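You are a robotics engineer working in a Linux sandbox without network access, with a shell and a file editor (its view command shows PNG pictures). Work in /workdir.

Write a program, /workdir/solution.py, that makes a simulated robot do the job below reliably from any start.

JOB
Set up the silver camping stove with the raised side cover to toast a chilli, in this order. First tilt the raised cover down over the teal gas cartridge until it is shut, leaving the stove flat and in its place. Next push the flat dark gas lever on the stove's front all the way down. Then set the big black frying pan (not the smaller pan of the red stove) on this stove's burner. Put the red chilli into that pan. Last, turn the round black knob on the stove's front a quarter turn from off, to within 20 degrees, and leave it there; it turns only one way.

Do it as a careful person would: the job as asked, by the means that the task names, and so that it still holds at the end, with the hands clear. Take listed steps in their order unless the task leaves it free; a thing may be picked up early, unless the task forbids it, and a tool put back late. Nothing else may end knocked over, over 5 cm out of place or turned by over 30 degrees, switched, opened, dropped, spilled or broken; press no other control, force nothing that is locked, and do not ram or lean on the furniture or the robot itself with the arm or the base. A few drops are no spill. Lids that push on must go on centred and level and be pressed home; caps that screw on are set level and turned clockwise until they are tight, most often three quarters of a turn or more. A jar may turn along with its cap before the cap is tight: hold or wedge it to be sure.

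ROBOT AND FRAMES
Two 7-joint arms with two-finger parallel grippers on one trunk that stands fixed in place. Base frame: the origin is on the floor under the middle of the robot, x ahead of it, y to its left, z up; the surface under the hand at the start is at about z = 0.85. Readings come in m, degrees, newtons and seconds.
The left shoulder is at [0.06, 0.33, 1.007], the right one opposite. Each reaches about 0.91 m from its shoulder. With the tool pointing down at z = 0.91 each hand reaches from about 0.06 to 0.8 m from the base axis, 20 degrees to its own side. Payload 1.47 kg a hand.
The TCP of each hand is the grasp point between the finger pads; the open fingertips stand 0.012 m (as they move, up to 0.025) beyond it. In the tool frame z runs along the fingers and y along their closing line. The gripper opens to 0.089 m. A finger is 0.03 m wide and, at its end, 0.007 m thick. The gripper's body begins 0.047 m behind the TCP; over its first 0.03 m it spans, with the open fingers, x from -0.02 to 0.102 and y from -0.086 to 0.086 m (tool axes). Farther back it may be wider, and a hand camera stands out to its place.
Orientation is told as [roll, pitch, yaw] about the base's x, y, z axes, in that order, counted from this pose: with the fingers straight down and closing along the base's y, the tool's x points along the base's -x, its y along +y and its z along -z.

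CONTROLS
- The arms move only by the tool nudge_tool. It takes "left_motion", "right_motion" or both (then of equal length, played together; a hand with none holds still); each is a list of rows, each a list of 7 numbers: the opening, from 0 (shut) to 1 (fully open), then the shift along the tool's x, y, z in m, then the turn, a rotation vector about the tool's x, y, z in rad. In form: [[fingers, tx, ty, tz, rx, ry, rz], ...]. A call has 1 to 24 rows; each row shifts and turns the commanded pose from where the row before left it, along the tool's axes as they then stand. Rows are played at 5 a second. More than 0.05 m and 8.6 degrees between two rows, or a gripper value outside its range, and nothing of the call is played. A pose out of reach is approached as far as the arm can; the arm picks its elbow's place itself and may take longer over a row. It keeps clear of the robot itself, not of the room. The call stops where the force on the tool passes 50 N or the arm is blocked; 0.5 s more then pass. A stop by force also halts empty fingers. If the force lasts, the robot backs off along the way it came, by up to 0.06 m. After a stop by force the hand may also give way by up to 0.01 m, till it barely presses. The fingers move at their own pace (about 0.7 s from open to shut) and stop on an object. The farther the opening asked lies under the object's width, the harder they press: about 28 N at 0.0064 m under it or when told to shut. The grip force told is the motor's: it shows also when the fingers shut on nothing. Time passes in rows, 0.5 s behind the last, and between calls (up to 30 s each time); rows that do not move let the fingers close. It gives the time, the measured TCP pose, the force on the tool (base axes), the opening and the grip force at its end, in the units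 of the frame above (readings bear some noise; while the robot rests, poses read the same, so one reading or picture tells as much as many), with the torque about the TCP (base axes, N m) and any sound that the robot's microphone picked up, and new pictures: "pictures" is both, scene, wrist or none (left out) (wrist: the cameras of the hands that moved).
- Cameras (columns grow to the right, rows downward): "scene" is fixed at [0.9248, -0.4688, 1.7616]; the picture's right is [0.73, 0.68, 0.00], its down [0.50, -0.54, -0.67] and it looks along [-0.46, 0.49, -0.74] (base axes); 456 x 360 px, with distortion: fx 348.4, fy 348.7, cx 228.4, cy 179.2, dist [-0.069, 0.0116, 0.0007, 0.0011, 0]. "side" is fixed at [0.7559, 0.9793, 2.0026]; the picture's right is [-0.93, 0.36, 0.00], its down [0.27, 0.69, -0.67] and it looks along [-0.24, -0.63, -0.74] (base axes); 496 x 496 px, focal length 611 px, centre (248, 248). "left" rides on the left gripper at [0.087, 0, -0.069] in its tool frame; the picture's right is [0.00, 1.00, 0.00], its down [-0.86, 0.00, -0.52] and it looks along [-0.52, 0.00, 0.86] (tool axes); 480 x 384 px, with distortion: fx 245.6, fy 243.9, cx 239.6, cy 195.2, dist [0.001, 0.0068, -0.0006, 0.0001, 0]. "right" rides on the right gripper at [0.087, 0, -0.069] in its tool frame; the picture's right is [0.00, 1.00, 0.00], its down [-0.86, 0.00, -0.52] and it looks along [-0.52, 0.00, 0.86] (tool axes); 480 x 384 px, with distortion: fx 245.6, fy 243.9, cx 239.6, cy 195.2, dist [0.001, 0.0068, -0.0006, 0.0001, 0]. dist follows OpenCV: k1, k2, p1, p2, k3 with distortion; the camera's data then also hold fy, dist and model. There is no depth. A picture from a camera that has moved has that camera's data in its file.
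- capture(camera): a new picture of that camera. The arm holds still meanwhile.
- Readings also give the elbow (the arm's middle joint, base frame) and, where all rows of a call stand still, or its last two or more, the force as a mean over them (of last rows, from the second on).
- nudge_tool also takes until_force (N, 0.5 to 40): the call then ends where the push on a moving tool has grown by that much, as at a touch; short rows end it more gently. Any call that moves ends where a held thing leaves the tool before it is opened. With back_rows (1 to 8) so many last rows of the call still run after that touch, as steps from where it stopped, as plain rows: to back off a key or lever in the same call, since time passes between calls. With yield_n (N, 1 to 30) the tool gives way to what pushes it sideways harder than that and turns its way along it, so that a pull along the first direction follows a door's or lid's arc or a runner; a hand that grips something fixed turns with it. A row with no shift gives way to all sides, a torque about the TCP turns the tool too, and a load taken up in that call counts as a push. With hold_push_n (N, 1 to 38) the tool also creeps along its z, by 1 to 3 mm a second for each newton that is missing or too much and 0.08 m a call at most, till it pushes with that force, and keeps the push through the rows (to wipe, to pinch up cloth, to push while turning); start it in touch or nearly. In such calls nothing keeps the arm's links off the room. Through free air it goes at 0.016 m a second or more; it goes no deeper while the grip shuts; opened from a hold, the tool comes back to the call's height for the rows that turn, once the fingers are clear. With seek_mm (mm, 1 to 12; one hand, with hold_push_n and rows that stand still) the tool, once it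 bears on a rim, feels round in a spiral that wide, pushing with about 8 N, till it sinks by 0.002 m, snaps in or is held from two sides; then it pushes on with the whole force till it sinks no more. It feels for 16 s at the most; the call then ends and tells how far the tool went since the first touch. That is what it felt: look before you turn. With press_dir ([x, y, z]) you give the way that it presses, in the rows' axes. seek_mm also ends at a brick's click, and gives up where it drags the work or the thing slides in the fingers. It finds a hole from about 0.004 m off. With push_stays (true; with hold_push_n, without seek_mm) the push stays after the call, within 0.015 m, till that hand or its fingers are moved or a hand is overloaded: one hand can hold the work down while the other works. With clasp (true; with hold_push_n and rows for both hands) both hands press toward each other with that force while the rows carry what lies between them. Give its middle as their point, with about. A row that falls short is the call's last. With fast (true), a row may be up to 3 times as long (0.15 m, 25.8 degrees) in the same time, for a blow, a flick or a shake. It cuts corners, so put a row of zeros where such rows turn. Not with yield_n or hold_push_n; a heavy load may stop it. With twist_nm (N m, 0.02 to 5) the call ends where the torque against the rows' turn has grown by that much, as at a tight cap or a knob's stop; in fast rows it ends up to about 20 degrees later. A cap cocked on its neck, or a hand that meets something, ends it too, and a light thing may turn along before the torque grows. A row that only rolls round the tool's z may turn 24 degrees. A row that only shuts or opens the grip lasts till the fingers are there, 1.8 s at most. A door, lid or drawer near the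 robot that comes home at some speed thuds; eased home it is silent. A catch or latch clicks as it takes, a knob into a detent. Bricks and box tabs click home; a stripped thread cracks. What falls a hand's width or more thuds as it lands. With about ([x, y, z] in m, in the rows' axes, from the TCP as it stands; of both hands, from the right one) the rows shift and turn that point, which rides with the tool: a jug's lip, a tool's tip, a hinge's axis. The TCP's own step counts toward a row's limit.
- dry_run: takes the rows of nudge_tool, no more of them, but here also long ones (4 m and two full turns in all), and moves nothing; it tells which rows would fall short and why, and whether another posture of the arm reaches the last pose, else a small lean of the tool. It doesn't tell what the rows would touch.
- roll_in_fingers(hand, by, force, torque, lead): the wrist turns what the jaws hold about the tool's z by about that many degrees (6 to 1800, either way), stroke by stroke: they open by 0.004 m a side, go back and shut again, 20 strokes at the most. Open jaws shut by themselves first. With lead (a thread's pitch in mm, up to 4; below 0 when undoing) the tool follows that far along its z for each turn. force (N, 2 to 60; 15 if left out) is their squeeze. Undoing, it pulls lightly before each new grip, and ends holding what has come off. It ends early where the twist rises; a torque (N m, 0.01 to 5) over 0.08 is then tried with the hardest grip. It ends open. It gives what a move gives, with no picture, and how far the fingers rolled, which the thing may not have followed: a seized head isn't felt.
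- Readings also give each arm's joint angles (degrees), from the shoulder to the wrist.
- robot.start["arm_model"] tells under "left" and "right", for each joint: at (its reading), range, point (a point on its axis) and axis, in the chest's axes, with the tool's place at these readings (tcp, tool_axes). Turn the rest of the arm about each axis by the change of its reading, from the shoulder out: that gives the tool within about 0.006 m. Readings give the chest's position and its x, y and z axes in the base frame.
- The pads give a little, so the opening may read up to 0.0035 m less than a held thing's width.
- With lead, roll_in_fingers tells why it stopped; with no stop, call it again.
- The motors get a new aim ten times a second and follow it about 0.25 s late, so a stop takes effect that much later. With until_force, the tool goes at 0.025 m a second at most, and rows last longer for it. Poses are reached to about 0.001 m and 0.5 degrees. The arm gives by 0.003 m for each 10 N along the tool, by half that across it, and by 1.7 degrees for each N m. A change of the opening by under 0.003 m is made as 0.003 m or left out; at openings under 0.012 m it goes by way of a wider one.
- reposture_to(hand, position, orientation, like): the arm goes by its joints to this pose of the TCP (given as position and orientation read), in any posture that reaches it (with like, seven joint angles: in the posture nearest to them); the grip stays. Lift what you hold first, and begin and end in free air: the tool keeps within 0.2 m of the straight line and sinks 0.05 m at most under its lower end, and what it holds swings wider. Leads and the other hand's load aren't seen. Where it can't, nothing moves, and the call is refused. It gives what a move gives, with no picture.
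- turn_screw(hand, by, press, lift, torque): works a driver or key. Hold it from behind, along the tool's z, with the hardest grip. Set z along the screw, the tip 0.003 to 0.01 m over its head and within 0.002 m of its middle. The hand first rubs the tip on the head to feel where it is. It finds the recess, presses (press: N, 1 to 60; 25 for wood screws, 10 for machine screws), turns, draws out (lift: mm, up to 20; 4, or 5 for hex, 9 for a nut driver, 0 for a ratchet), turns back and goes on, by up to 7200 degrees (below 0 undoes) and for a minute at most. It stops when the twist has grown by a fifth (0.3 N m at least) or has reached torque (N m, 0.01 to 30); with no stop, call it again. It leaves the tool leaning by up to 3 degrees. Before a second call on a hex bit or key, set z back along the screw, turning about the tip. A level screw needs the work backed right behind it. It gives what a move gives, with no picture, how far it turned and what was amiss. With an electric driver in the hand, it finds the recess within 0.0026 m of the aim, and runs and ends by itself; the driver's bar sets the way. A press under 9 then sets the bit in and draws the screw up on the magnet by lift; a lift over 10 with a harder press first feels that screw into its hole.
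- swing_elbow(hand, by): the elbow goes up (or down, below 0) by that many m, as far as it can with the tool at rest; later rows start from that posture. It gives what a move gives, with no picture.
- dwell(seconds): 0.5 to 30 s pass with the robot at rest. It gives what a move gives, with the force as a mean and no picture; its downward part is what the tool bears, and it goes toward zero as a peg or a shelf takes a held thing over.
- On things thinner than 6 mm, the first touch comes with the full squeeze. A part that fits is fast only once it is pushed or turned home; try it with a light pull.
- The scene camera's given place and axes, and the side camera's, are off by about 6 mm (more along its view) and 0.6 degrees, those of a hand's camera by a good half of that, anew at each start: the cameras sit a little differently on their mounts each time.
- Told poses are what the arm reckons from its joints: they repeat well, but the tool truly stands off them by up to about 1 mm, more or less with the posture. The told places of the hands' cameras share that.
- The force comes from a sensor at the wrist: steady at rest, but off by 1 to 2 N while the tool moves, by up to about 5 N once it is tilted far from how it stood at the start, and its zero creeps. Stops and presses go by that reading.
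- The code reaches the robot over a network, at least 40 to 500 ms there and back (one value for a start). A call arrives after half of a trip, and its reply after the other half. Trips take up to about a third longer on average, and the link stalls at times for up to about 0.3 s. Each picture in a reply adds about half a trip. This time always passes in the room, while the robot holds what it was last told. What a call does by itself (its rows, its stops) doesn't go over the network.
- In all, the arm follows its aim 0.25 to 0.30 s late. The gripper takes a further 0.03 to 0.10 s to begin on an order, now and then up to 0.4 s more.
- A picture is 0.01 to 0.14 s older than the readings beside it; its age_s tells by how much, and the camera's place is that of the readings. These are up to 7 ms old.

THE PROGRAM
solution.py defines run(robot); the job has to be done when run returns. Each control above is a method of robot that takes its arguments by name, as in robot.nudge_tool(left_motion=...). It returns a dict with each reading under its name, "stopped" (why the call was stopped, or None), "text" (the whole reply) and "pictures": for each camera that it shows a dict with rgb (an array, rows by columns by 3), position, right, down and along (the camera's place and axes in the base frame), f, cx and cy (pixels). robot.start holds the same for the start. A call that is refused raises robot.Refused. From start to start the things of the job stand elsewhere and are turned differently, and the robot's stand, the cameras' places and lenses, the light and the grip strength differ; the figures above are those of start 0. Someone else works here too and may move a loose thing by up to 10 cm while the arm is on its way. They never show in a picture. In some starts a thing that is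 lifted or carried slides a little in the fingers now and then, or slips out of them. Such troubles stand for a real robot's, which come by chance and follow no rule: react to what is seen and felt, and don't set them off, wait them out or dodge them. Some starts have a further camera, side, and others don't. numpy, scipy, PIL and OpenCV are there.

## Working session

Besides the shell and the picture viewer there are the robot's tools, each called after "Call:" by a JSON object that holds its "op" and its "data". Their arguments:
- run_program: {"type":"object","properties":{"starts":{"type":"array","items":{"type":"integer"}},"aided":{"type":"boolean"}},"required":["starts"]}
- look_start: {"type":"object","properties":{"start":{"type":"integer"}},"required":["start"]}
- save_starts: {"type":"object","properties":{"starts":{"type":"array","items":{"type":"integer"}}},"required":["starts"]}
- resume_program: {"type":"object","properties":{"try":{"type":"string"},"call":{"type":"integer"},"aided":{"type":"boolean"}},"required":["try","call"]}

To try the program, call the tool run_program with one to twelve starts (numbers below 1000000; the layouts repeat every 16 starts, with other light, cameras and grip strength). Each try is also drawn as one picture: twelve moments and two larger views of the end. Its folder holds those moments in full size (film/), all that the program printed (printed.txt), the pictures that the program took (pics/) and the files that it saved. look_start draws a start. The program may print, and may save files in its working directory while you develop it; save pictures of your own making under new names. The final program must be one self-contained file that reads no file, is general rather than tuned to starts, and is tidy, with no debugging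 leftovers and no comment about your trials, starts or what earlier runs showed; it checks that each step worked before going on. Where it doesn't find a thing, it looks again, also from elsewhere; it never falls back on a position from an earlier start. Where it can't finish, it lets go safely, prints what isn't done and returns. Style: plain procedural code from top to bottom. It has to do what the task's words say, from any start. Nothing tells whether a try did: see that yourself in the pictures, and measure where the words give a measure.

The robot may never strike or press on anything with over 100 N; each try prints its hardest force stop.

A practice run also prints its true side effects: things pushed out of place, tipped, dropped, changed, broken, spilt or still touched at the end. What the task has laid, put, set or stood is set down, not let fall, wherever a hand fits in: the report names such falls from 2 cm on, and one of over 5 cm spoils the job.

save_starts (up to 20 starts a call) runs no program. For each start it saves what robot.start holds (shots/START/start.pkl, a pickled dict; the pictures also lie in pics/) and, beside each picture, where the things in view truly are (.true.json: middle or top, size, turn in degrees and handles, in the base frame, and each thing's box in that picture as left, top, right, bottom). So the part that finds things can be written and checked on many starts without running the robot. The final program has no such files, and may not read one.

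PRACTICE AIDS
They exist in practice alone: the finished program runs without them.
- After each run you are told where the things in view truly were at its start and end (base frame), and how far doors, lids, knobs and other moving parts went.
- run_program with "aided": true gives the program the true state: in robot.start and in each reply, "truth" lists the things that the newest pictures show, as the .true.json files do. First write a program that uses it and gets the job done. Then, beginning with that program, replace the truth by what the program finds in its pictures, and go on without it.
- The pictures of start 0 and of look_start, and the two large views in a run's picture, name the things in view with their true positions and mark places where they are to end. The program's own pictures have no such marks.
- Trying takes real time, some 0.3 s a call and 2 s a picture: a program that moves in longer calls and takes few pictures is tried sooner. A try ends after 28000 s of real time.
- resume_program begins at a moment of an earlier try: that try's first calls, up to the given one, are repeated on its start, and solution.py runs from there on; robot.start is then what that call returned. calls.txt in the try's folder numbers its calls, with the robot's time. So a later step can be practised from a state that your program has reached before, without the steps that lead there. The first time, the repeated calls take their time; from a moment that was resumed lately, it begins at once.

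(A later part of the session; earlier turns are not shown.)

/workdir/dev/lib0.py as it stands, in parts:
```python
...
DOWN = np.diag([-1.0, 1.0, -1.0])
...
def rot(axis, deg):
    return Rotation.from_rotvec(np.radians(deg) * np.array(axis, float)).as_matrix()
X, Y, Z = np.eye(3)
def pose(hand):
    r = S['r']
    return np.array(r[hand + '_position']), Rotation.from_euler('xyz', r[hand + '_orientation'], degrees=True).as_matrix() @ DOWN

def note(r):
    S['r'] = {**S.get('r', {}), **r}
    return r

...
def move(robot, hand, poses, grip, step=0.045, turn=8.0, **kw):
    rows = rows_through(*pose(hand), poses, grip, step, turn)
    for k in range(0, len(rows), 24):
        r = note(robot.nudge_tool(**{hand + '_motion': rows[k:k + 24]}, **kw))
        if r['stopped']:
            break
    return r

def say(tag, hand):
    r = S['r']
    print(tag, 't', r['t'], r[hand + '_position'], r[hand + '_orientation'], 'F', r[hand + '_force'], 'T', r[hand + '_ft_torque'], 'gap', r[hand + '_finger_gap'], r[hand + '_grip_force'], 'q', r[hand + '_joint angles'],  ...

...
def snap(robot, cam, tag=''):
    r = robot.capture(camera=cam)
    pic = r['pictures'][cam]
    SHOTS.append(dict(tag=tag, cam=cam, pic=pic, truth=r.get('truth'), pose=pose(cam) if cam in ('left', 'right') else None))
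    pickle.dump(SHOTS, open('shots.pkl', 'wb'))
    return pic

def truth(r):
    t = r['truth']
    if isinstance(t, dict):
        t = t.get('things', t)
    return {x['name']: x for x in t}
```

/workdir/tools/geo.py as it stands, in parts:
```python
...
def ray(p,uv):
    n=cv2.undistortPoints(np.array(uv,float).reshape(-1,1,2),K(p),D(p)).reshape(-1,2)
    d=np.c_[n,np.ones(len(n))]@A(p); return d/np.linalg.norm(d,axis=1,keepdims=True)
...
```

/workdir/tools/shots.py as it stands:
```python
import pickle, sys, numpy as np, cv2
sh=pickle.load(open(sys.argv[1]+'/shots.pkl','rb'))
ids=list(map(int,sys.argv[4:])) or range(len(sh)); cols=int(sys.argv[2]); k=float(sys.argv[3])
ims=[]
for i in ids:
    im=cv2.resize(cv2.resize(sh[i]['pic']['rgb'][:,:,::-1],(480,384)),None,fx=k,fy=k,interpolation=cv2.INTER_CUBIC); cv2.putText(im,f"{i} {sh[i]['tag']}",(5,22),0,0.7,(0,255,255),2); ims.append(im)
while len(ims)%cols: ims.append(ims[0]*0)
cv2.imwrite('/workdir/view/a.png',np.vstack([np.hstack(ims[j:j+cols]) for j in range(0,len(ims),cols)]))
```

Call:
{"op": "run_program", "data": {"starts": [1], "aided": true}}

```text
start 1: the program ran to its end; ended at 76 s after 54 calls; force stops 0; side effects: none; picture: runs/003_start1/film.png
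truly, at the start (base frame, m): silver stove cartridge cover middle [0.562, -0.266, 0.96], turned to 70.0 degrees (shut 0.0, open 110.0); silver stove gas lever middle [0.417, -0.146, 0.898], slid to 0.0 (shut 0.0, open 0.022); frying pan middle [0.485, 0.25, 0.884], turned 180.0 degrees; silver stove ring top [0.565, -0.058, 0.931], turned 180.0 degrees; chilli middle [0.759, 0.435, 0.86], turned -148.0 degrees; silver stove knob middle [0.42, -0.213, 0.885], turned to 0.0 degrees (shut 0.0, open 140.0); silver stove middle [0.565, -0.093, 0.894], turned 180.0 degrees; silver stove gas valve middle [0.463, -0.213, 0.895], slid to 0.0 (shut 0.0, open 0.011); gas cartridge middle [0.565, -0.213, 0.902], turned 7.0 degrees
truly, at the end (base frame, m): silver stove cartridge cover middle [0.562, -0.215, 0.934], turned to -0.0 degrees (shut 0.0, open 110.0); silver stove gas lever middle [0.417, -0.146, 0.876], slid to 0.022 (shut 0.0, open 0.022); frying pan middle [0.486, 0.25, 0.884], turned -180.0 degrees; silver stove ring top [0.565, -0.058, 0.931], turned 180.0 degrees; chilli middle [0.759, 0.435, 0.86], turned -148.0 degrees; silver stove knob middle [0.42, -0.213, 0.885], turned to 0.0 degrees (shut 0.0, open 140.0); silver stove middle [0.565, -0.093, 0.894], turned 180.0 degrees; wooden spoon middle [0.43, 0.5, 0.858], turned -85.0 degrees; gas cartridge middle [0.566, -0.213, 0.902], turned -165.0 degrees; tongs middle [0.534, 0.543, 0.865], turned -95.0 degrees; lemongrass stalk middle [0.569, -0.479, 0.858], turned 167.0 degrees; lemongrass stalk middle [0.579, -0.514, 0.857], turned 172.0 degrees; garlic clove middle [0.719, 0.102, 0.856], turned -130.0 degrees
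truly, parts that move: silver stove cartridge cover turns from 0 (shut) to 110 (open) degrees: 70 at the start, -0 to 70 on the way, -0 at the end; silver stove gas lever slides from 0 (shut) to 22 (open) mm: 0 at the start, 0 to 22 on the way, 22 at the end; silver stove knob turns from 0 (shut) to 140 (open) degrees: 0 at the start, 0 to 0 on the way, 0 at the end; silver stove gas valve slides from 0 (shut) to 11 (open) mm: 0 at the start, 0 to 11 on the way, 11 at the end; silver stove cartridge clamp slides from 0 (shut) to 12 (open) mm: 0 at the start, 0 to 12.2 on the way, 12.2 at the end
0.1] F [-0.4, 1.3, 3.9] T [0.04, -0.03, 0.02] gap 0.0 19.8 q [92.3, -22.8, -60.9, 136.7, -23.8, 57.3, -133.3] stop None {}
[]
0.016 t 47.3 [0.4075, -0.1461, 0.9103] [-0.1, 0.0, 0.2] F [-0.1, 1.2, 4.2] T [0.08, -0.02, 0.01] gap 0.0 20.3 q [92.6, -22.3, -61.4, 137.1, -23.6, 56.4, -133.5] stop None {}
[]
0.02 t 48.8 [0.4072, -0.1461, 0.9059] [0.2, -0.3, -0.3] F [1.5, 1.0, 4.1] T [0.1, -0.07, 0.0] gap 0.0 20.4 q [92.3, -22.1, -61.6, 137.8, -23.8, 55.2, -133.0] stop None {}
[]
0.024 t 50.0 [0.4071, -0.1461, 0.9041] [0.1, -0.2, 0.0] F [-0.5, -1.1, 9.0] T [-0.03, -0.1, -0.04] gap 0.0 20.0 q [92.7, -21.8, -62.0, 137.9, -23.6, 55.0, -133.5] stop None {}
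[]
0.028 t 51.7 [0.4073, -0.146, 0.9039] [0.0, 0.3, -0.1] F [-6.8, -5.9, 23.0] T [-0.14, -0.05, -0.01] gap 0.0 19.7 q [93.2, -21.2, -62.6, 137.4, -22.8, 55.3, -134.1] stop None {}
[]
{'name': 'silver stove gas lever', 'centre': [0.417, -0.146, 0.876], 'handles': [[0.414, -0.146, 0.876]], 'moves': 'slides', 'axis': [0.0, 0.0, -1.0], 'now': 0.022, 'shut_open': [0.0, 0.022]}
at handle t 58.1 [0.4102, 0.2505, 0.8998] [0.0, 0.1, 0.0] F [0.2, -0.1, 0.0] T [0.03, 0.03, 0.0] gap 0.0529 0.2 q [60.4, -23.1, -46.1, 144.5, -20.4, 53.9, -150.9] stop None {}
shut t 60.5 [0.4102, 0.2506, 0.9002] [-0.1, 0.0, -0.1] F [0.9, 0.4, 0.6] T [0.05, 0.25, 0.06] gap 0.0196 25.8 q [60.3, -23.3, -46.0, 144.6, -20.6, 53.8, -150.9] stop None {}
0.01 t 61.9 [0.411, 0.2491, 0.9109] [-0.1, -0.1, -0.1] F [0.1, -0.9, 0.4] T [0.05, 0.01, 0.0] gap 0.02 21.0 q [60.1, -24.3, -45.0, 143.6, -20.5, 55.7, -150.5] stop None {}
{'name': 'frying pan', 'centre': [0.483, 0.249, 0.884], 'size': [0.411, 0.24, 0.069], 'yaw': -180.0, 'tilt': 0, 'foot_top_z': [0.85, 0.919]}
0.03 t 64.0 [0.4103, 0.2503, 0.9295] [-0.1, 0.3, -0.1] F [0.1, -0.1, -3.3] T [-0.04, 0.27, -0.05] gap 0.0196 25.6 q [59.6, -25.9, -43.6, 141.4, -20.2, 59.9, -150.5] stop None {}
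{'name': 'frying pan', 'centre': [0.482, 0.25, 0.898], 'size': [0.411, 0.24, 0.069], 'yaw': -180.0, 'tilt': 4, 'foot_top_z': [0.847, 0.948]}
0.06 t 66.8 [0.4101, 0.2503, 0.9597] [0.2, -0.4, 0.4] F [0.3, 0.0, -3.0] T [-0.01, 0.21, 0.0] gap 0.0196 26.1 q [58.7, -28.5, -40.6, 138.5, -20.5, 65.1, -149.1] stop None {}
{'name': 'frying pan', 'centre': [0.48, 0.251, 0.92], 'size': [0.411, 0.24, 0.069], 'yaw': -179.0, 'tilt': 12, 'foot_top_z': [0.843, 0.996]}
down t 71.5 [0.412, 0.2494, 0.9045] [-0.1, -0.3, 0.1] F [-3.1, 0.5, 9.1] T [0.05, -0.16, 0.05] gap 0.0196 26.1 q [59.5, -23.3, -45.0, 144.2, -20.1, 54.1, -150.9] stop None {}
```

```bash
cd /workdir; cut -c1-260 runs/003_start1/printed.txt | sed 's/ q \[[^]]*\]//' | head -62; cat runs/003_start1/calls.txt | cut -c1-100 | sed -n '25,54p'; python3 tools/shots.py runs/003_start1 4 1 0 3 9 10 11 12 13 14 15 16 17 18
```

```text
counter t 7.9 [0.3655, -0.1531, 0.8743] [0.0, 0.1, 0.0] F [-0.5, -0.1, 0.4] T [-0.02, -0.04, 0.0] gap 0.0 21.5 stop stopped in row 16 (right hand): the force on the tool changed by as much as was asked; the co
 about the tool's z of: [330.0, -70.0]
chest position: [0.0, -0.0, 1.007]
chest axes: [[1.0, 0.0, 0.0], [0.0, 1.0, 0.0], [0.0, 0.0, 1.0]]
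stopped in row 16 (right hand): the force on the tool changed by as much as was asked; the commanded pose now lies on the row's line, as far along as the tool got
pre t 13.6 [0.5638, -0.2904, 1.0045] [0.0, 0.2, -0.4] F [-0.4, -0.2, -0.2] T [0.04, -0.03, 0.01] gap 0.0 20.9 stop None {}
72 t 15.9 [0.5652, -0.2722, 1.0087] [0.0, 0.1, 0.1] F [0.0, 0.0, -0.1] T [0.01, 0.01, 0.01] gap 0.0 21.0 stop None {}
   cover 67.1 []
65 t 17.8 [0.5657, -0.264, 1.0088] [0.0, 0.1, 0.1] F [-0.3, -0.6, -0.2] T [0.06, -0.05, 0.0] gap 0.0 20.9 stop None {}
   cover 61.3 []
55 t 20.0 [0.5645, -0.2503, 1.0078] [0.0, 0.1, 0.1] F [-0.2, -0.3, -0.2] T [0.06, -0.02, 0.0] gap 0.0 21.2 stop None {}
   cover 51.9 []
45 t 22.1 [0.5648, -0.2384, 1.0028] [0.0, 0.1, 0.1] F [-0.7, -1.0, 0.2] T [0.13, -0.09, 0.01] gap 0.0 20.8 stop None {}
   cover 42.9 []
35 t 24.2 [0.565, -0.2274, 0.9978] [0.0, 0.2, 0.1] F [-0.1, -0.2, 0.1] T [0.03, -0.01, 0.01] gap 0.0 20.9 stop None {}
   cover -0.0 ['heard: thud']
25 t 26.4 [0.5657, -0.2155, 0.9902] [-0.4, -0.5, 0.1] F [-0.1, -0.2, -0.1] T [0.04, -0.02, 0.01] gap 0.0 21.0 stop None {}
   cover -0.0 []
15 t 28.5 [0.5647, -0.2085, 0.9806] [0.0, 0.2, -0.5] F [-0.2, -0.2, -0.1] T [0.03, -0.02, 0.0] gap 0.0 21.9 stop None {}
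   cover -0.0 []
8 t 30.5 [0.5647, -0.2029, 0.9728] [-0.1, 0.1, 0.0] F [-0.1, -0.4, -0.1] T [0.07, 0.0, 0.01] gap 0.0 21.1 stop None {}
   cover -0.0 []
4 t 32.2 [0.5652, -0.2, 0.9694] [0.5, -0.3, 0.0] F [-0.2, -0.2, 0.2] T [0.02, -0.03, 0.01] gap 0.0 21.1 stop None {}
   cover -0.0 []
home t 34.6 [0.5654, -0.1994, 0.9671] [0.0, 0.1, 0.0] F [-0.1, 0.0, 0.6] T [-0.02, 0.0, 0.0] gap 0.0 20.2 stop stopped in row 6 (right hand): the force on the tool changed by as much as was asked; the comman
 -109.4, 103.6, -24.5, 69.7, -148.3]
right_elbow: [0.1899, -0.3941, 1.2669]
right joints allow a turn about the tool's z of: [330.0, -50.0]
chest position: [0.0, -0.0, 1.007]
chest axes: [[1.0, 0.0, 0.0], [0.0, 1.0, 0.0], [0.0, 0.0, 1.0]]
stopped in row 6 (right hand): the force on the tool changed by as much as was asked; the commanded pose now lies on the row's line, as far along as the tool got
   cover -0.0
0 t 41.5 [0.4066, -0.1457, 0.9263] [0.0, 0.2, 0.0] F [-0.8, -0.3, 1.1] T [0.02, -0.03, 0.01] gap 0.0 20.1 stop None {}
[]
0.004 t 42.9 [0.407, -0.1457, 0.9238] [0.3, -0.4, 0.0] F [-1.2, 1.2, 3.6] T [0.03, 0.02, 0.01] gap 0.0 19.7 stop None {}
[]
0.008 t 44.4 [0.4073, -0.1458, 0.9181] [-0.1, 0.1, 0.2] F [-1.6, 1.2, 3.6] T [0.08, -0.06, 0.03] gap 0.0 19.7 stop None {}
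[]
0.012 t 45.9 [0.4075, -0.1459, 0.9146] [0.0, 0.0, 0.1] F [-0.4, 1.3, 3.9] T [0.04, -0.03, 0.02] gap 0.0 19.8 stop None {}
[]
0.016 t 47.3 [0.4075, -0.1461, 0.9103] [-0.1, 0.0, 0.2] F [-0.1, 1.2, 4.2] T [0.08, -0.02, 0.01] gap 0.0 20.3 stop None {}
[]
0.02 t 48.8 [0.4072, -0.1461, 0.9059] [0.2, -0.3, -0.3] F [1.5, 1.0, 4.1] T [0.1, -0.07, 0.0] gap 0.0 20.4 stop None {}
[]
0.024 t 50.0 [0.4071, -0.1461, 0.9041] [0.1, -0.2, 0.0] F [-0.5, -1.1, 9.0] T [-0.03, -0.1, -0.04] gap 0.0 20.0 stop None {}
[]
0.028 t 51.7 [0.4073, -0.146, 0.9039] [0.0, 0.3, -0.1] F [-6.8, -5.9, 23.0] T [-0.14, -0.05, -0.01] gap 0.0 19.7 stop None {}
[]
{'name': 'silver stove gas lever', 'centre': [0.417, -0.146, 0.876], 'handles': [[0.414, -0.146, 0.876]], 'moves': 'slides', 'axis': [0.0, 0.0, -1.0], 'now': 0.022, 'shut_open': [0.0, 0.022]}
at handle t 58.1 [0.4102, 0.2505, 0.8998] [0.0, 0.1, 0.0] F [0.2, -0.1, 0.0] T [0.03, 0.03, 0.0] gap 0.0529 0.2 stop None {}
shut t 60.5 [0.4102, 0.2506, 0.9002] [-0.1, 0.0, -0.1] F [0.9, 0.4, 0.6] T [0.05, 0.25, 0.06] gap 0.0196 25.8 stop None {}
0.01 t 61.9 [0.411, 0.2491, 0.9109] [-0.1, -0.1, -0.1] F [0.1, -0.9, 0.4] T [0.05, 0.01, 0.0] gap 0.02 21.0 stop None {}
{'name': 'frying pan', 'centre': [0.483, 0.249, 0.884], 'size': [0.411, 0.24, 0.069], 'yaw': -180.0, 'tilt': 0, 'foot_top_z': [0.85, 0.919]}
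0.03 t 64.0 [0.4103, 0.2503, 0.9295] [-0.1, 0.3, -0.1] F [0.1, -0.1, -3.3] T [-0.04, 0.27, -0.05] gap 0.0196 25.6 stop None {}
{'name': 'frying pan', 'centre': [0.482, 0.25, 0.898], 'size': [0.411, 0.24, 0.069], 'yaw': -180.0, 'tilt': 4, 'foot_top_z': [0.847, 0.948]}
0.06 t 66.8 [0.4101, 0.2503, 0.9597] [0.2, -0.4, 0.4] F [0.3, 0.0, -3.0] T [-0.01, 0.21, 0.0] gap 0.0196 26.1 stop None {}
{'name': 'frying pan', 'centre': [0.48, 0.251, 0.92], 'size': [0.411, 0.24, 0.069], 'yaw': -179.0, 'tilt': 12, 'foot_top_z': [0.843, 0.996]}
down t 71.5 [0.412, 0.2494, 0.9045] [-0.1, -0.3, 0.1] F [-3.1, 0.5, 9.1] T [0.05, -0.16, 0.05] gap 0.0196 26.1 stop None {}
25 34.6 s nudge_tool
26 36.9 s nudge_tool
27 37.2 s capture
28 38.9 s nudge_tool
29 39.3 s capture
30 41.5 s nudge_tool
31 42.9 s nudge_tool
32 44.4 s nudge_tool
33 45.9 s nudge_tool
34 47.3 s nudge_tool
35 48.8 s nudge_tool
36 50.0 s nudge_tool
37 51.7 s nudge_tool
38 52.9 s nudge_tool
39 53.2 s capture
40 55.7 s nudge_tool
41 58.1 s nudge_tool
42 58.5 s capture
43 60.5 s nudge_tool
44 61.9 s nudge_tool
45 62.2 s capture
46 64.0 s nudge_tool
47 64.3 s capture
48 66.8 s nudge_tool
49 67.1 s capture
50 67.6 s capture
51 68.1 s capture
52 71.5 s nudge_tool
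53 74.2 s nudge_tool
54 75.9 s nudge_tool
```

View /workdir/view/a.png

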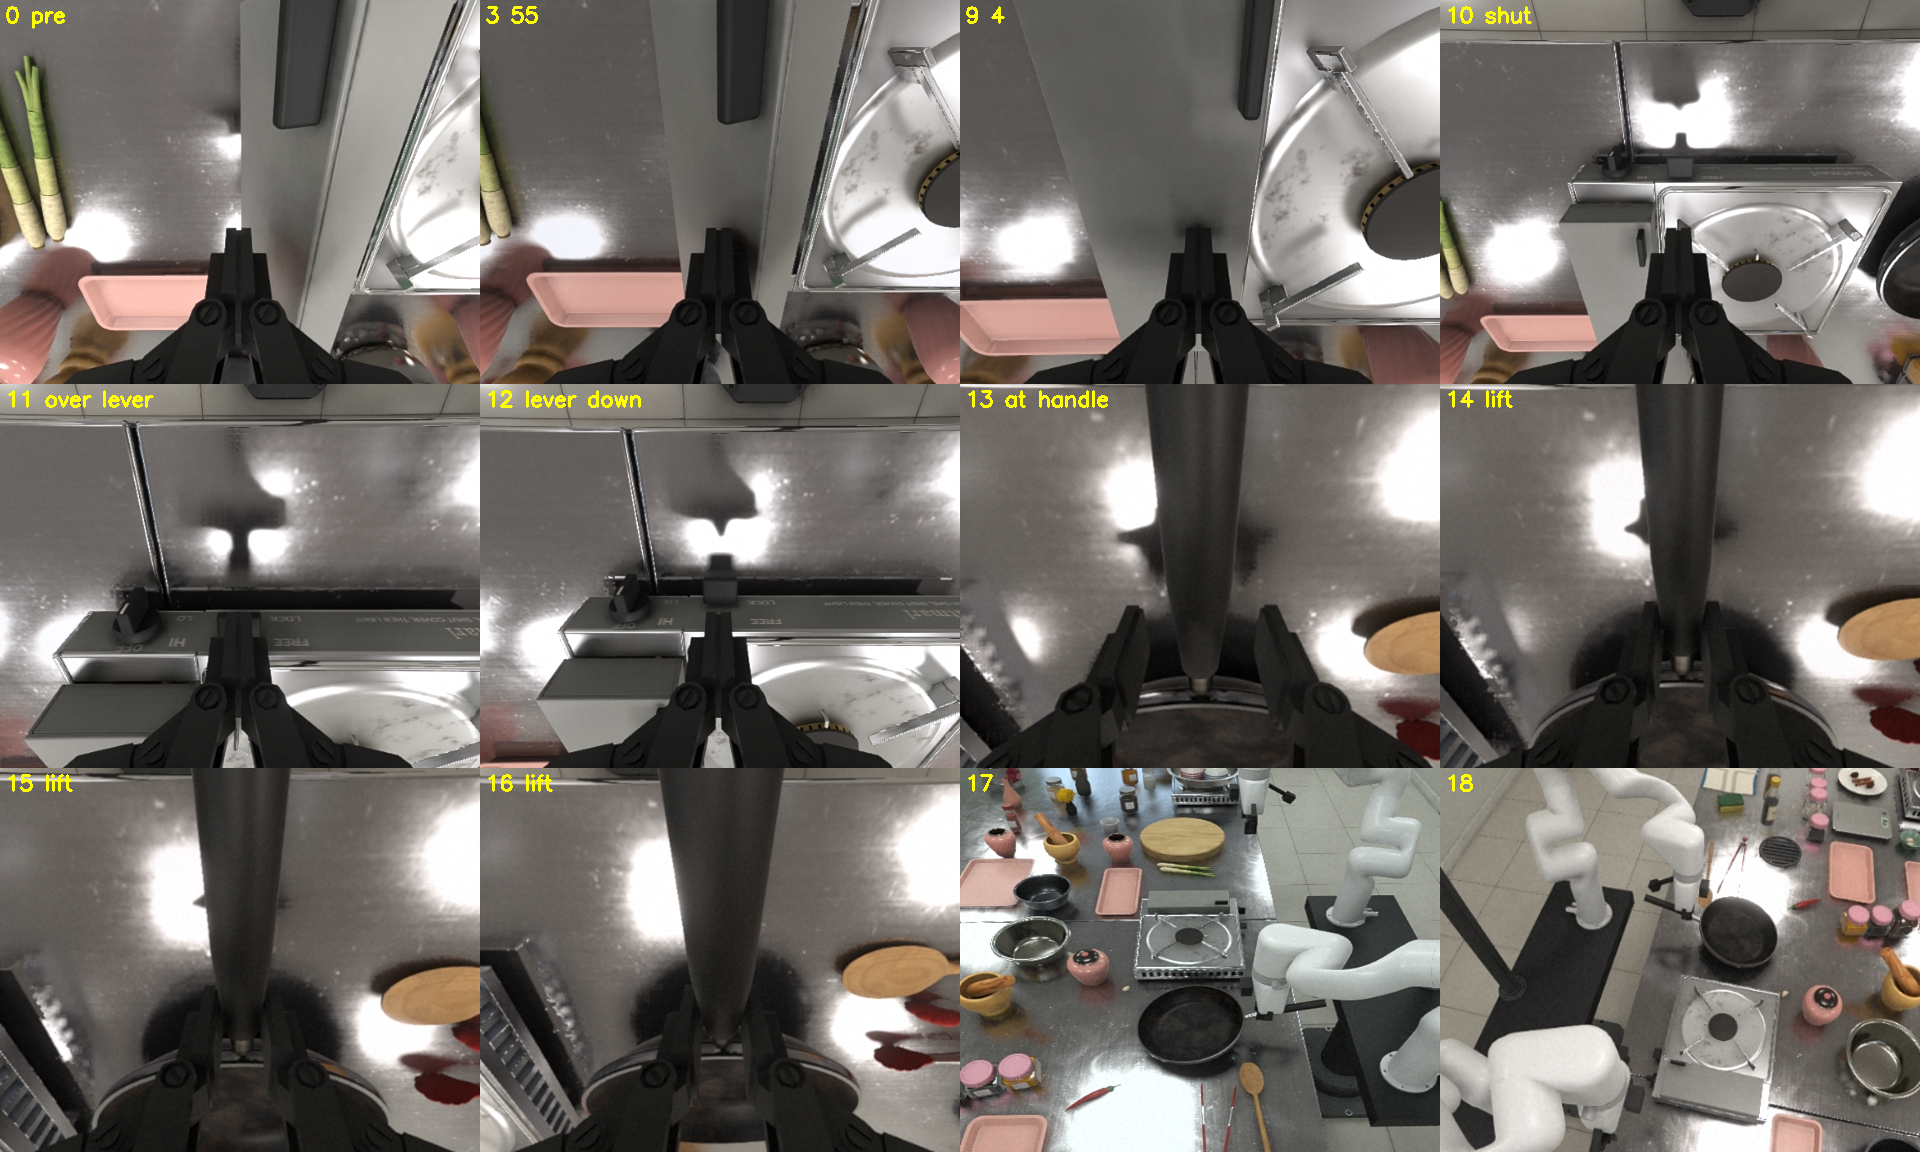

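```bash
cd /workdir; cat > dev/e3.py <<'E'
def run(robot):
    note(robot.start)
    T = truth(robot.capture(camera='scene'))
    pan = np.array([*T['frying pan']['centre'][:2], 0]) + 0.0855 * X
    H = rot(Z, 50) @ DOWN
    e = H[:, 1]
    move(robot, 'left', [(pan + 1.0 * Z, H)], 0)
    for r_ in (0.05, 0.078, 0.085, 0.09, 0.095, 0.1, 0.104, 0.108, 0.115):
        move(robot, 'left', [(pan + r_ * e + 0.93 * Z, H)], 0)
        r = move(robot, 'left', [(pan + r_ * e + 0.872 * Z, H)], 0, step=0.0025, until_force=1.5)
        p, _ = pose('left')
        T = truth(robot.capture(camera='left'))
        print('r', r_ + 0.007, 'z', round(p[2] - 0.0245, 4), r['left_force'], T['frying pan']['centre'], T['frying pan']['tilt'])
        move(robot, 'left', [(pan + r_ * e + 0.93 * Z, H)], 0)
E
cat dev/lib0.py dev/e3.py > solution.py
python3 - <<'E'
import sys; sys.path.insert(0,'/workdir/tools')
from geo import *
from scipy.optimize import least_squares
sh=pickle.load(open('/workdir/runs/002_start1/shots.pkl','rb'))
p=sh[10]['pic']
pts=[(165,185),(316,185),(244,249),(240,115)]
for z in (0.88,0.89,0.9):
    d=ray(p,pts); X=p['position']+d*((z-p['position'][2])/d[:,2])[:,None]; print(z,X[1,1]-X[0,1],X[2,0]-X[3,0],X[2,0]/2+X[3,0]/2)
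E
```

```text
0.88 0.23761666719919539 0.24495553885261878 0.5673928687999307
0.89 0.23060939302640876 0.2377318426316628 0.5614744710175676
0.9 0.2236021188536221 0.23050814641070666 0.5555560732352046
```

Call:
{"op": "resume_program", "data": {"try": "runs/003_start1", "call": 40, "aided": true}}

```text
start 1: the program ran to its end; ended at 120 s after 38 calls; force stops 0; side effects: none; picture: runs/004_start1/film.png
truly, at the start (base frame, m): silver stove cartridge cover middle [0.562, -0.266, 0.96], turned to 70.0 degrees (shut 0.0, open 110.0); silver stove gas lever middle [0.417, -0.146, 0.898], slid to 0.0 (shut 0.0, open 0.022); frying pan middle [0.485, 0.25, 0.884], turned 180.0 degrees; silver stove ring top [0.565, -0.058, 0.931], turned 180.0 degrees; chilli middle [0.759, 0.435, 0.86], turned -148.0 degrees; silver stove knob middle [0.42, -0.213, 0.885], turned to 0.0 degrees (shut 0.0, open 140.0); silver stove middle [0.565, -0.093, 0.894], turned 180.0 degrees; silver stove gas valve middle [0.463, -0.213, 0.895], slid to 0.0 (shut 0.0, open 0.011); gas cartridge middle [0.565, -0.213, 0.902], turned 7.0 degrees
truly, at the end (base frame, m): silver stove cartridge cover middle [0.562, -0.215, 0.934], turned to -0.0 degrees (shut 0.0, open 110.0); silver stove gas lever middle [0.417, -0.146, 0.876], slid to 0.022 (shut 0.0, open 0.022); frying pan middle [0.484, 0.25, 0.884], turned -180.0 degrees; silver stove ring top [0.565, -0.058, 0.931], turned 180.0 degrees; chilli middle [0.759, 0.435, 0.86], turned -148.0 degrees; silver stove knob middle [0.42, -0.213, 0.885], turned to 0.0 degrees (shut 0.0, open 140.0); silver stove middle [0.565, -0.093, 0.894], turned 180.0 degrees; wooden spoon middle [0.43, 0.5,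 0.858], turned -85.0 degrees; tongs middle [0.534, 0.543, 0.865], turned -95.0 degrees; silver stove gas valve middle [0.474, -0.213, 0.895], slid to 0.011 (shut 0.0, open 0.011); gas cartridge middle [0.566, -0.213, 0.902], turned -165.0 degrees; garlic clove middle [0.719, 0.102, 0.856], turned -130.0 degrees; silver stove cartridge clamp middle [0.658, -0.213, 0.908], slid to 0.0122 (shut 0.0, open 0.012); lemongrass stalk middle [0.569, -0.479, 0.858], turned 167.0 degrees; trivet middle [0.66, 0.65, 0.859], turned 180.0 degrees; lemongrass stalk middle [0.579, -0.514, 0.857], turned 172.0 degrees
truly, parts that move: silver stove cartridge cover turns from 0 (shut) to 110 (open) degrees: 70 at the start, -0 to 70 on the way, -0 at the end; silver stove gas lever slides from 0 (shut) to 22 (open) mm: 0 at the start, 0 to 22 on the way, 22 at the end; silver stove knob turns from 0 (shut) to 140 (open) degrees: 0 at the start, 0 to 0 on the way, 0 at the end; silver stove gas valve slides from 0 (shut) to 11 (open) mm: 0 at the start, 0 to 11 on the way, 11 at the end; silver stove cartridge clamp slides from 0 (shut) to 12 (open) mm: 0 at the start, 0 to 12.2 on the way, 12.2 at the end
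r 0.057 z 0.8537 [0.0, 0.4, 0.9] [0.485, 0.25, 0.884] 0
r 0.085 z 0.8539 [0.2, -0.2, 1.3] [0.485, 0.25, 0.884] 0
r 0.09200000000000001 z 0.8582 [0.6, -0.2, 0.9] [0.485, 0.25, 0.884] 0
r 0.097 z 0.8622 [0.6, 0.2, 1.3] [0.485, 0.25, 0.884] 0
r 0.10200000000000001 z 0.8694 [0.1, 0.4, 0.4] [0.484, 0.25, 0.884] 0
r 0.10700000000000001 z 0.8769 [0.4, -0.5, 0.5] [0.484, 0.25, 0.884] 0
r 0.111 z 0.8853 [0.3, 0.0, 1.1] [0.484, 0.25, 0.884] 0
r 0.115 z 0.889 [0.1, 0.3, 0.7] [0.484, 0.25, 0.884] 0
r 0.12200000000000001 z 0.8935 [-0.1, 0.4, 0.7] [0.484, 0.25, 0.884] 0
```

```bash
cd /workdir; cat > dev/e4.py <<'E'
def run(robot):
    note(robot.start)
    def show(tag):
        T = truth(robot.capture(camera='left')); t = T['frying pan']
        say(tag, 'left'); print('     ', t['centre'], t['yaw'], t['tilt'], t['foot_top_z'])
        return t
    for az, tilt, rr, zz in ((150, 30, 0.1035, 0.866), (120, 30, 0.1035, 0.866), (150, 20, 0.1045, 0.866), (150, 30, 0.107, 0.872)):
        t = truth(robot.capture(camera='scene'))['frying pan']
        pan = np.array([*t['centre'][:2], 0]) - 0.0855 * rot(Z, t['yaw'])[:, 0]
        H = rot(Z, az - 90) @ rot(X, -tilt) @ DOWN
        e = rot(Z, az)[:, 0]
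        g = pan + rr * e + zz * Z - 0.0245 * H[:, 2]
        print('====', az, tilt, rr, zz)
        move(robot, 'left', [(g - 0.1 * H[:, 2], H)], 0.3)
        snap(robot, 'left', 'above')
        move(robot, 'left', [(g, H)], 0.3, step=0.01); say('at', 'left')
        snap(robot, 'left', 'at')
        note(robot.nudge_tool(left_motion=[[0, 0, 0, 0, 0, 0, 0]] * 3)); show('shut')
        move(robot, 'left', [(g + 0.05 * Z, H)], 0, step=0.005); show('lift')
        snap(robot, 'left', 'lift'); snap(robot, 'side', 'lift')
        move(robot, 'left', [(g + 0.12 * Z, H), (g + 0.12 * Z - 0.15 * Y, H), (g + 0.12 * Z, H)], 0, step=0.03)
        note(robot.dwell(seconds=3)); show('carried')
        move(robot, 'left', [(g + 0.04 * Z, H)], 0, step=0.02)
        move(robot, 'left', [(g, H)], 0, step=0.005); show('down')
        note(robot.nudge_tool(left_motion=[[0.3, 0, 0, 0, 0, 0, 0]] * 3))
        move(robot, 'left', [(g - 0.1 * H[:, 2], H)], 0.3); show('off')
E
cat dev/lib0.py dev/e4.py > solution.py
```

```text
(no output)
```

Call:
{"op": "resume_program", "data": {"try": "runs/003_start1", "call": 40, "aided": true}}

```text
start 1: the program ran to its end; ended at 178 s after 80 calls; force stops 0; side effects: none; picture: runs/005_start1/film.png
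truly, at the start (base frame, m): silver stove cartridge cover middle [0.562, -0.266, 0.96], turned to 70.0 degrees (shut 0.0, open 110.0); silver stove gas lever middle [0.417, -0.146, 0.898], slid to 0.0 (shut 0.0, open 0.022); frying pan middle [0.485, 0.25, 0.884], turned 180.0 degrees; silver stove ring top [0.565, -0.058, 0.931], turned 180.0 degrees; chilli middle [0.759, 0.435, 0.86], turned -148.0 degrees; silver stove knob middle [0.42, -0.213, 0.885], turned to 0.0 degrees (shut 0.0, open 140.0); silver stove middle [0.565, -0.093, 0.894], turned 180.0 degrees; silver stove gas valve middle [0.463, -0.213, 0.895], slid to 0.0 (shut 0.0, open 0.011); gas cartridge middle [0.565, -0.213, 0.902], turned 7.0 degrees
truly, at the end (base frame, m): silver stove cartridge cover middle [0.562, -0.215, 0.934], turned to -0.0 degrees (shut 0.0, open 110.0); silver stove gas lever middle [0.417, -0.146, 0.876], slid to 0.022 (shut 0.0, open 0.022); frying pan middle [0.502, 0.245, 0.884], turned -177.0 degrees; silver stove ring top [0.565, -0.058, 0.931], turned 180.0 degrees; chilli middle [0.759, 0.435, 0.86], turned -148.0 degrees; silver stove knob middle [0.42, -0.213, 0.885], turned to 0.0 degrees (shut 0.0, open 140.0); silver stove middle [0.565, -0.093, 0.894], turned 180.0 degrees; wooden spoon middle [0.43, 0.5, 0.858], turned -85.0 degrees; tongs middle [0.534, 0.543, 0.865], turned -95.0 degrees; gas cartridge middle [0.566, -0.213, 0.902], turned -165.0 degrees; lemongrass stalk middle [0.569, -0.479, 0.858], turned 167.0 degrees; lemongrass stalk middle [0.579, -0.514, 0.857], turned 172.0 degrees; garlic clove middle [0.719, 0.102, 0.856], turned -130.0 degrees; trivet middle [0.66, 0.65, 0.859], turned 180.0 degrees
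truly, parts that move: silver stove cartridge cover turns from 0 (shut) to 110 (open) degrees: 70 at the start, -0 to 70 on the way, -0 at the end; silver stove gas lever slides from 0 (shut) to 22 (open) mm: 0 at the start, 0 to 22 on the way, 22 at the end; silver stove knob turns from 0 (shut) to 140 (open) degrees: 0 at the start, 0 to 0 on the way, 0 at the end; silver stove gas valve slides from 0 (shut) to 11 (open) mm: 0 at the start, 0 to 11 on the way, 11 at the end
, -0.16] gap 0.006 26.0 q [47.8, -22.1, -51.5, 152.9, -12.8, 23.8, -113.4] stop None {}
      [0.486, 0.253, 0.884] -176.0 0 [0.85, 0.919]
lift t 129.8 [0.4712, 0.3121, 0.9387] [-18.2, 0.0, 60.1] F [0.2, 0.1, -5.1] T [0.28, 0.36, -0.02] gap 0.0032 23.4 q [43.9, -26.7, -44.1, 146.4, -15.3, 38.0, -108.8] stop None {}
      [0.485, 0.253, 0.926] -176.0 11 [0.846, 1.006]
carried t 138.5 [0.4719, 0.3128, 1.0081] [-20.4, 0.3, 59.9] F [0.0, 0.3, -5.0] T [0.27, 0.36, -0.03] gap 0.0032 22.8 q [41.9, -33.1, -39.1, 140.1, -14.9, 48.6, -107.6] stop None {}
      [0.489, 0.252, 0.989] -175.0 10 [0.916, 1.062]
down t 143.3 [0.4726, 0.3133, 0.8955] [-22.0, 0.7, 60.0] F [-3.0, 1.9, 10.1] T [-0.6, -0.25, -0.04] gap 0.0053 25.0 q [47.3, -23.0, -51.3, 152.4, -11.8, 24.7, -114.3] stop None {}
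      [0.49, 0.252, 0.884] -176.0 0 [0.85, 0.919]
off t 147.5 [0.4421, 0.3294, 0.9756] [-19.9, 0.0, 60.2] F [0.0, 0.6, 0.3] T [-0.07, 0.01, -0.05] gap 0.0269 0.0 q [36.1, -37.4, -38.1, 148.3, -17.6, 45.7, -108.7] stop None {}
      [0.49, 0.252, 0.884] -176.0 0 [0.85, 0.919]
==== 150 30 0.107 0.872
at t 153.1 [0.4721, 0.3185, 0.893] [-29.9, 0.1, 59.8] F [0.1, 0.4, 0.1] T [-0.06, 0.01, -0.06] gap 0.0269 0.1 q [48.4, -27.3, -57.1, 158.2, -15.1, 14.1, -116.6] stop None {}
shut t 155.4 [0.4722, 0.3185, 0.8941] [-29.8, 0.2, 60.0] F [1.8, -0.1, 2.8] T [-0.02, 0.12, 0.03] gap 0.0028 23.5 q [48.3, -27.3, -56.9, 157.9, -15.1, 14.5, -116.4] stop None {}
      [0.488, 0.253, 0.884] -176.0 0 [0.849, 0.92]
lift t 158.1 [0.4723, 0.3186, 0.9305] [-30.1, -0.1, 59.9] F [-0.3, 0.5, -0.1] T [-0.05, -0.06, -0.05] gap 0.0 21.0 q [42.9, -32.3, -49.8, 155.6, -17.1, 22.2, -113.2] stop stopped in row 8 (left hand): the held thing left the tool; the commanded pose is now the measured one {}
      [0.495, 0.248, 0.884] -176.0 0 [0.85, 0.919]
carried t 166.9 [0.4723, 0.3176, 1.0129] [-30.0, 0.0, 59.8] F [-0.1, 0.2, 0.0] T [0.0, -0.03, -0.03] gap 0.0 21.2 q [39.3, -39.6, -40.3, 147.1, -16.0, 38.6, -109.8] stop None {}
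      [0.495, 0.248, 0.884] -176.0 0 [0.85, 0.919]
down t 171.7 [0.4743, 0.3186, 0.9038] [-30.9, 0.0, 59.9] F [-5.9, 1.5, 19.2] T [-0.1, -0.06, -0.14] gap 0.0 20.5 q [47.0, -28.5, -55.5, 157.8, -14.8, 14.9, -116.7] stop None {}
      [0.495, 0.249, 0.888] -175.0 18 [0.781, 0.994]
off t 177.2 [0.4279, 0.3411, 0.9671] [-28.9, 0.3, 60.2] F [0.0, 0.7, 0.3] T [-0.07, 0.0, -0.07] gap 0.0269 0.2 q [31.3, -46.2, -41.2, 157.6, -19.7, 36.8, -112.6] stop None {}
      [0.502, 0.245, 0.884] -177.0 0 [0.85, 0.919]
```

```bash
cd /workdir; cut -c1-220 runs/005_start1/printed.txt | sed 's/ stop None {}//' | head -30; python3 tools/shots.py runs/005_start1 4 1 0 1 2 3 4 5 6 7
```

```text
==== 150 30 0.1035 0.866
at t 62.4 [0.4706, 0.3083, 0.8872] [-30.0, 0.1, 60.0] F [0.4, 0.6, 0.2] T [-0.07, 0.04, -0.08] gap 0.0269 0.0 q [50.0, -26.1, -57.5, 159.1, -15.9, 11.8, -114.5]
shut t 64.7 [0.4709, 0.308, 0.8877] [-29.7, -0.4, 59.9] F [0.6, -1.2, 1.4] T [0.04, 0.01, -0.11] gap 0.0032 23.6 q [49.5, -25.8, -56.7, 158.9, -16.3, 12.0, -114.0]
      [0.487, 0.251, 0.884] -177.0 0 [0.85, 0.919]
lift t 68.0 [0.4702, 0.3092, 0.9359] [-30.0, 0.4, 59.9] F [0.1, 0.4, -4.9] T [0.27, 0.39, -0.06] gap 0.0032 23.7 q [43.1, -33.4, -48.5, 155.6, -18.0, 23.4, -110.7]
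      [0.486, 0.252, 0.933] -177.0 1 [0.895, 0.971]
carried t 76.8 [0.4691, 0.3075, 1.0073] [-30.1, 0.0, 60.2] F [0.1, 0.2, -4.8] T [0.29, 0.4, -0.05] gap 0.0032 24.2 q [39.7, -39.9, -39.7, 148.7, -17.2, 37.2, -107.4]
      [0.486, 0.25, 1.004] -176.0 0 [0.968, 1.04]
down t 82.6 [0.4703, 0.3095, 0.8897] [-30.5, -0.1, 59.7] F [1.1, 0.3, 0.6] T [0.19, 0.28, -0.04] gap 0.0032 23.4 q [49.1, -26.7, -56.9, 159.3, -15.9, 12.0, -115.1]
      [0.487, 0.251, 0.885] -177.0 1 [0.847, 0.922]
off t 87.3 [0.4284, 0.3317, 0.9735] [-29.4, -0.2, 60.0] F [-0.2, 0.7, 0.0] T [-0.08, -0.02, -0.08] gap 0.0269 0.0 q [32.3, -47.0, -40.1, 157.6, -20.6, 37.1, -110.4]
      [0.487, 0.251, 0.884] -176.0 0 [0.85, 0.919]
==== 120 30 0.1035 0.866
at t 94.0 [0.5141, 0.3574, 0.8877] [-30.3, 0.2, 29.9] F [0.5, 0.0, 0.2] T [0.0, 0.07, -0.04] gap 0.0269 0.1 q [76.8, -39.8, -88.8, 137.6, -18.4, 35.7, -150.7]
shut t 96.4 [0.5147, 0.3573, 0.8885] [-30.0, 0.3, 30.1] F [2.3, -1.3, 2.3] T [0.09, 0.25, 0.06] gap 0.0053 25.2 q [76.8, -39.5, -88.7, 137.4, -18.3, 35.9, -150.3]
      [0.485, 0.253, 0.884] -177.0 0 [0.85, 0.919]
lift t 99.8 [0.5142, 0.3575, 0.9363] [-30.2, 0.0, 30.0] F [0.3, 0.3, -5.3] T [0.51, 0.16, -0.04] gap 0.0053 25.0 q [70.9, -40.3, -79.5, 134.8, -16.8, 42.9, -148.5]
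      [0.483, 0.253, 0.93] -178.0 1 [0.891, 0.968]
carried t 108.5 [0.5144, 0.3571, 1.0065] [-29.8, -0.2, 30.1] F [0.6, 0.6, -5.0] T [0.48, 0.19, -0.07] gap 0.0053 25.4 q [66.5, -41.0, -69.6, 128.2, -14.7, 53.5, -145.3]
      [0.484, 0.253, 0.999] -178.0 2 [0.96, 1.039]
down t 113.5 [0.5148, 0.3577, 0.8888] [-30.5, 0.4, 29.9] F [0.5, 0.1, -0.3] T [0.2, 0.29, -0.04] gap 0.0053 25.0 q [76.8, -39.3, -88.9, 137.4, -16.9, 35.7, -151.7]
      [0.485, 0.253, 0.884] -178.0 0 [0.848, 0.921]
off t 117.9 [0.4892, 0.3991, 0.9728] [-29.4, -0.7, 29.8] F [0.2, 0.4, 0.5] T [-0.02, 0.04, -0.04] gap 0.0269 0.0 q [59.7, -43.0, -71.4, 133.0, -16.5, 52.2, -151.5]
      [0.484, 0.253, 0.884] -178.0 0 [0.85, 0.919]
==== 150 20 0.1045 0.866
at t 124.2 [0.4717, 0.3134, 0.8891] [-20.0, 0.3, 60.1] F [0.4, 0.8, 0.3] T [-0.09, 0.07, -0.06] gap 0.0269 0.1 q [48.0, -21.5, -51.4, 151.8, -12.5, 25.6, -113.2]
shut t 126.4 [0.4718, 0.3119, 0.8894] [-21.4, 0.1, 59.9] F [0.4, -0.4, 1.1] T [-0.26, -0.72, -0.16] gap 0.006 26.0 q [47.8, -22.1, -51.5, 152.9, -12.8, 23.8, -113.4]
      [0.486, 0.253, 0.884] -176.0 0 [0.85, 0.919]
lift t 129.8 [0.4712, 0.3121, 0.9387] [-18.2, 0.0, 60.1] F [0.2, 0.1, -5.1] T [0.28, 0.36, -0.02] gap 0.0032 23.4 q [43.9, -26.7, -44.1, 146.4, -15.3, 38.0, -108.8]
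      [0.485, 0.253, 0.926] -176.0 11 [0.846, 1.006]
```

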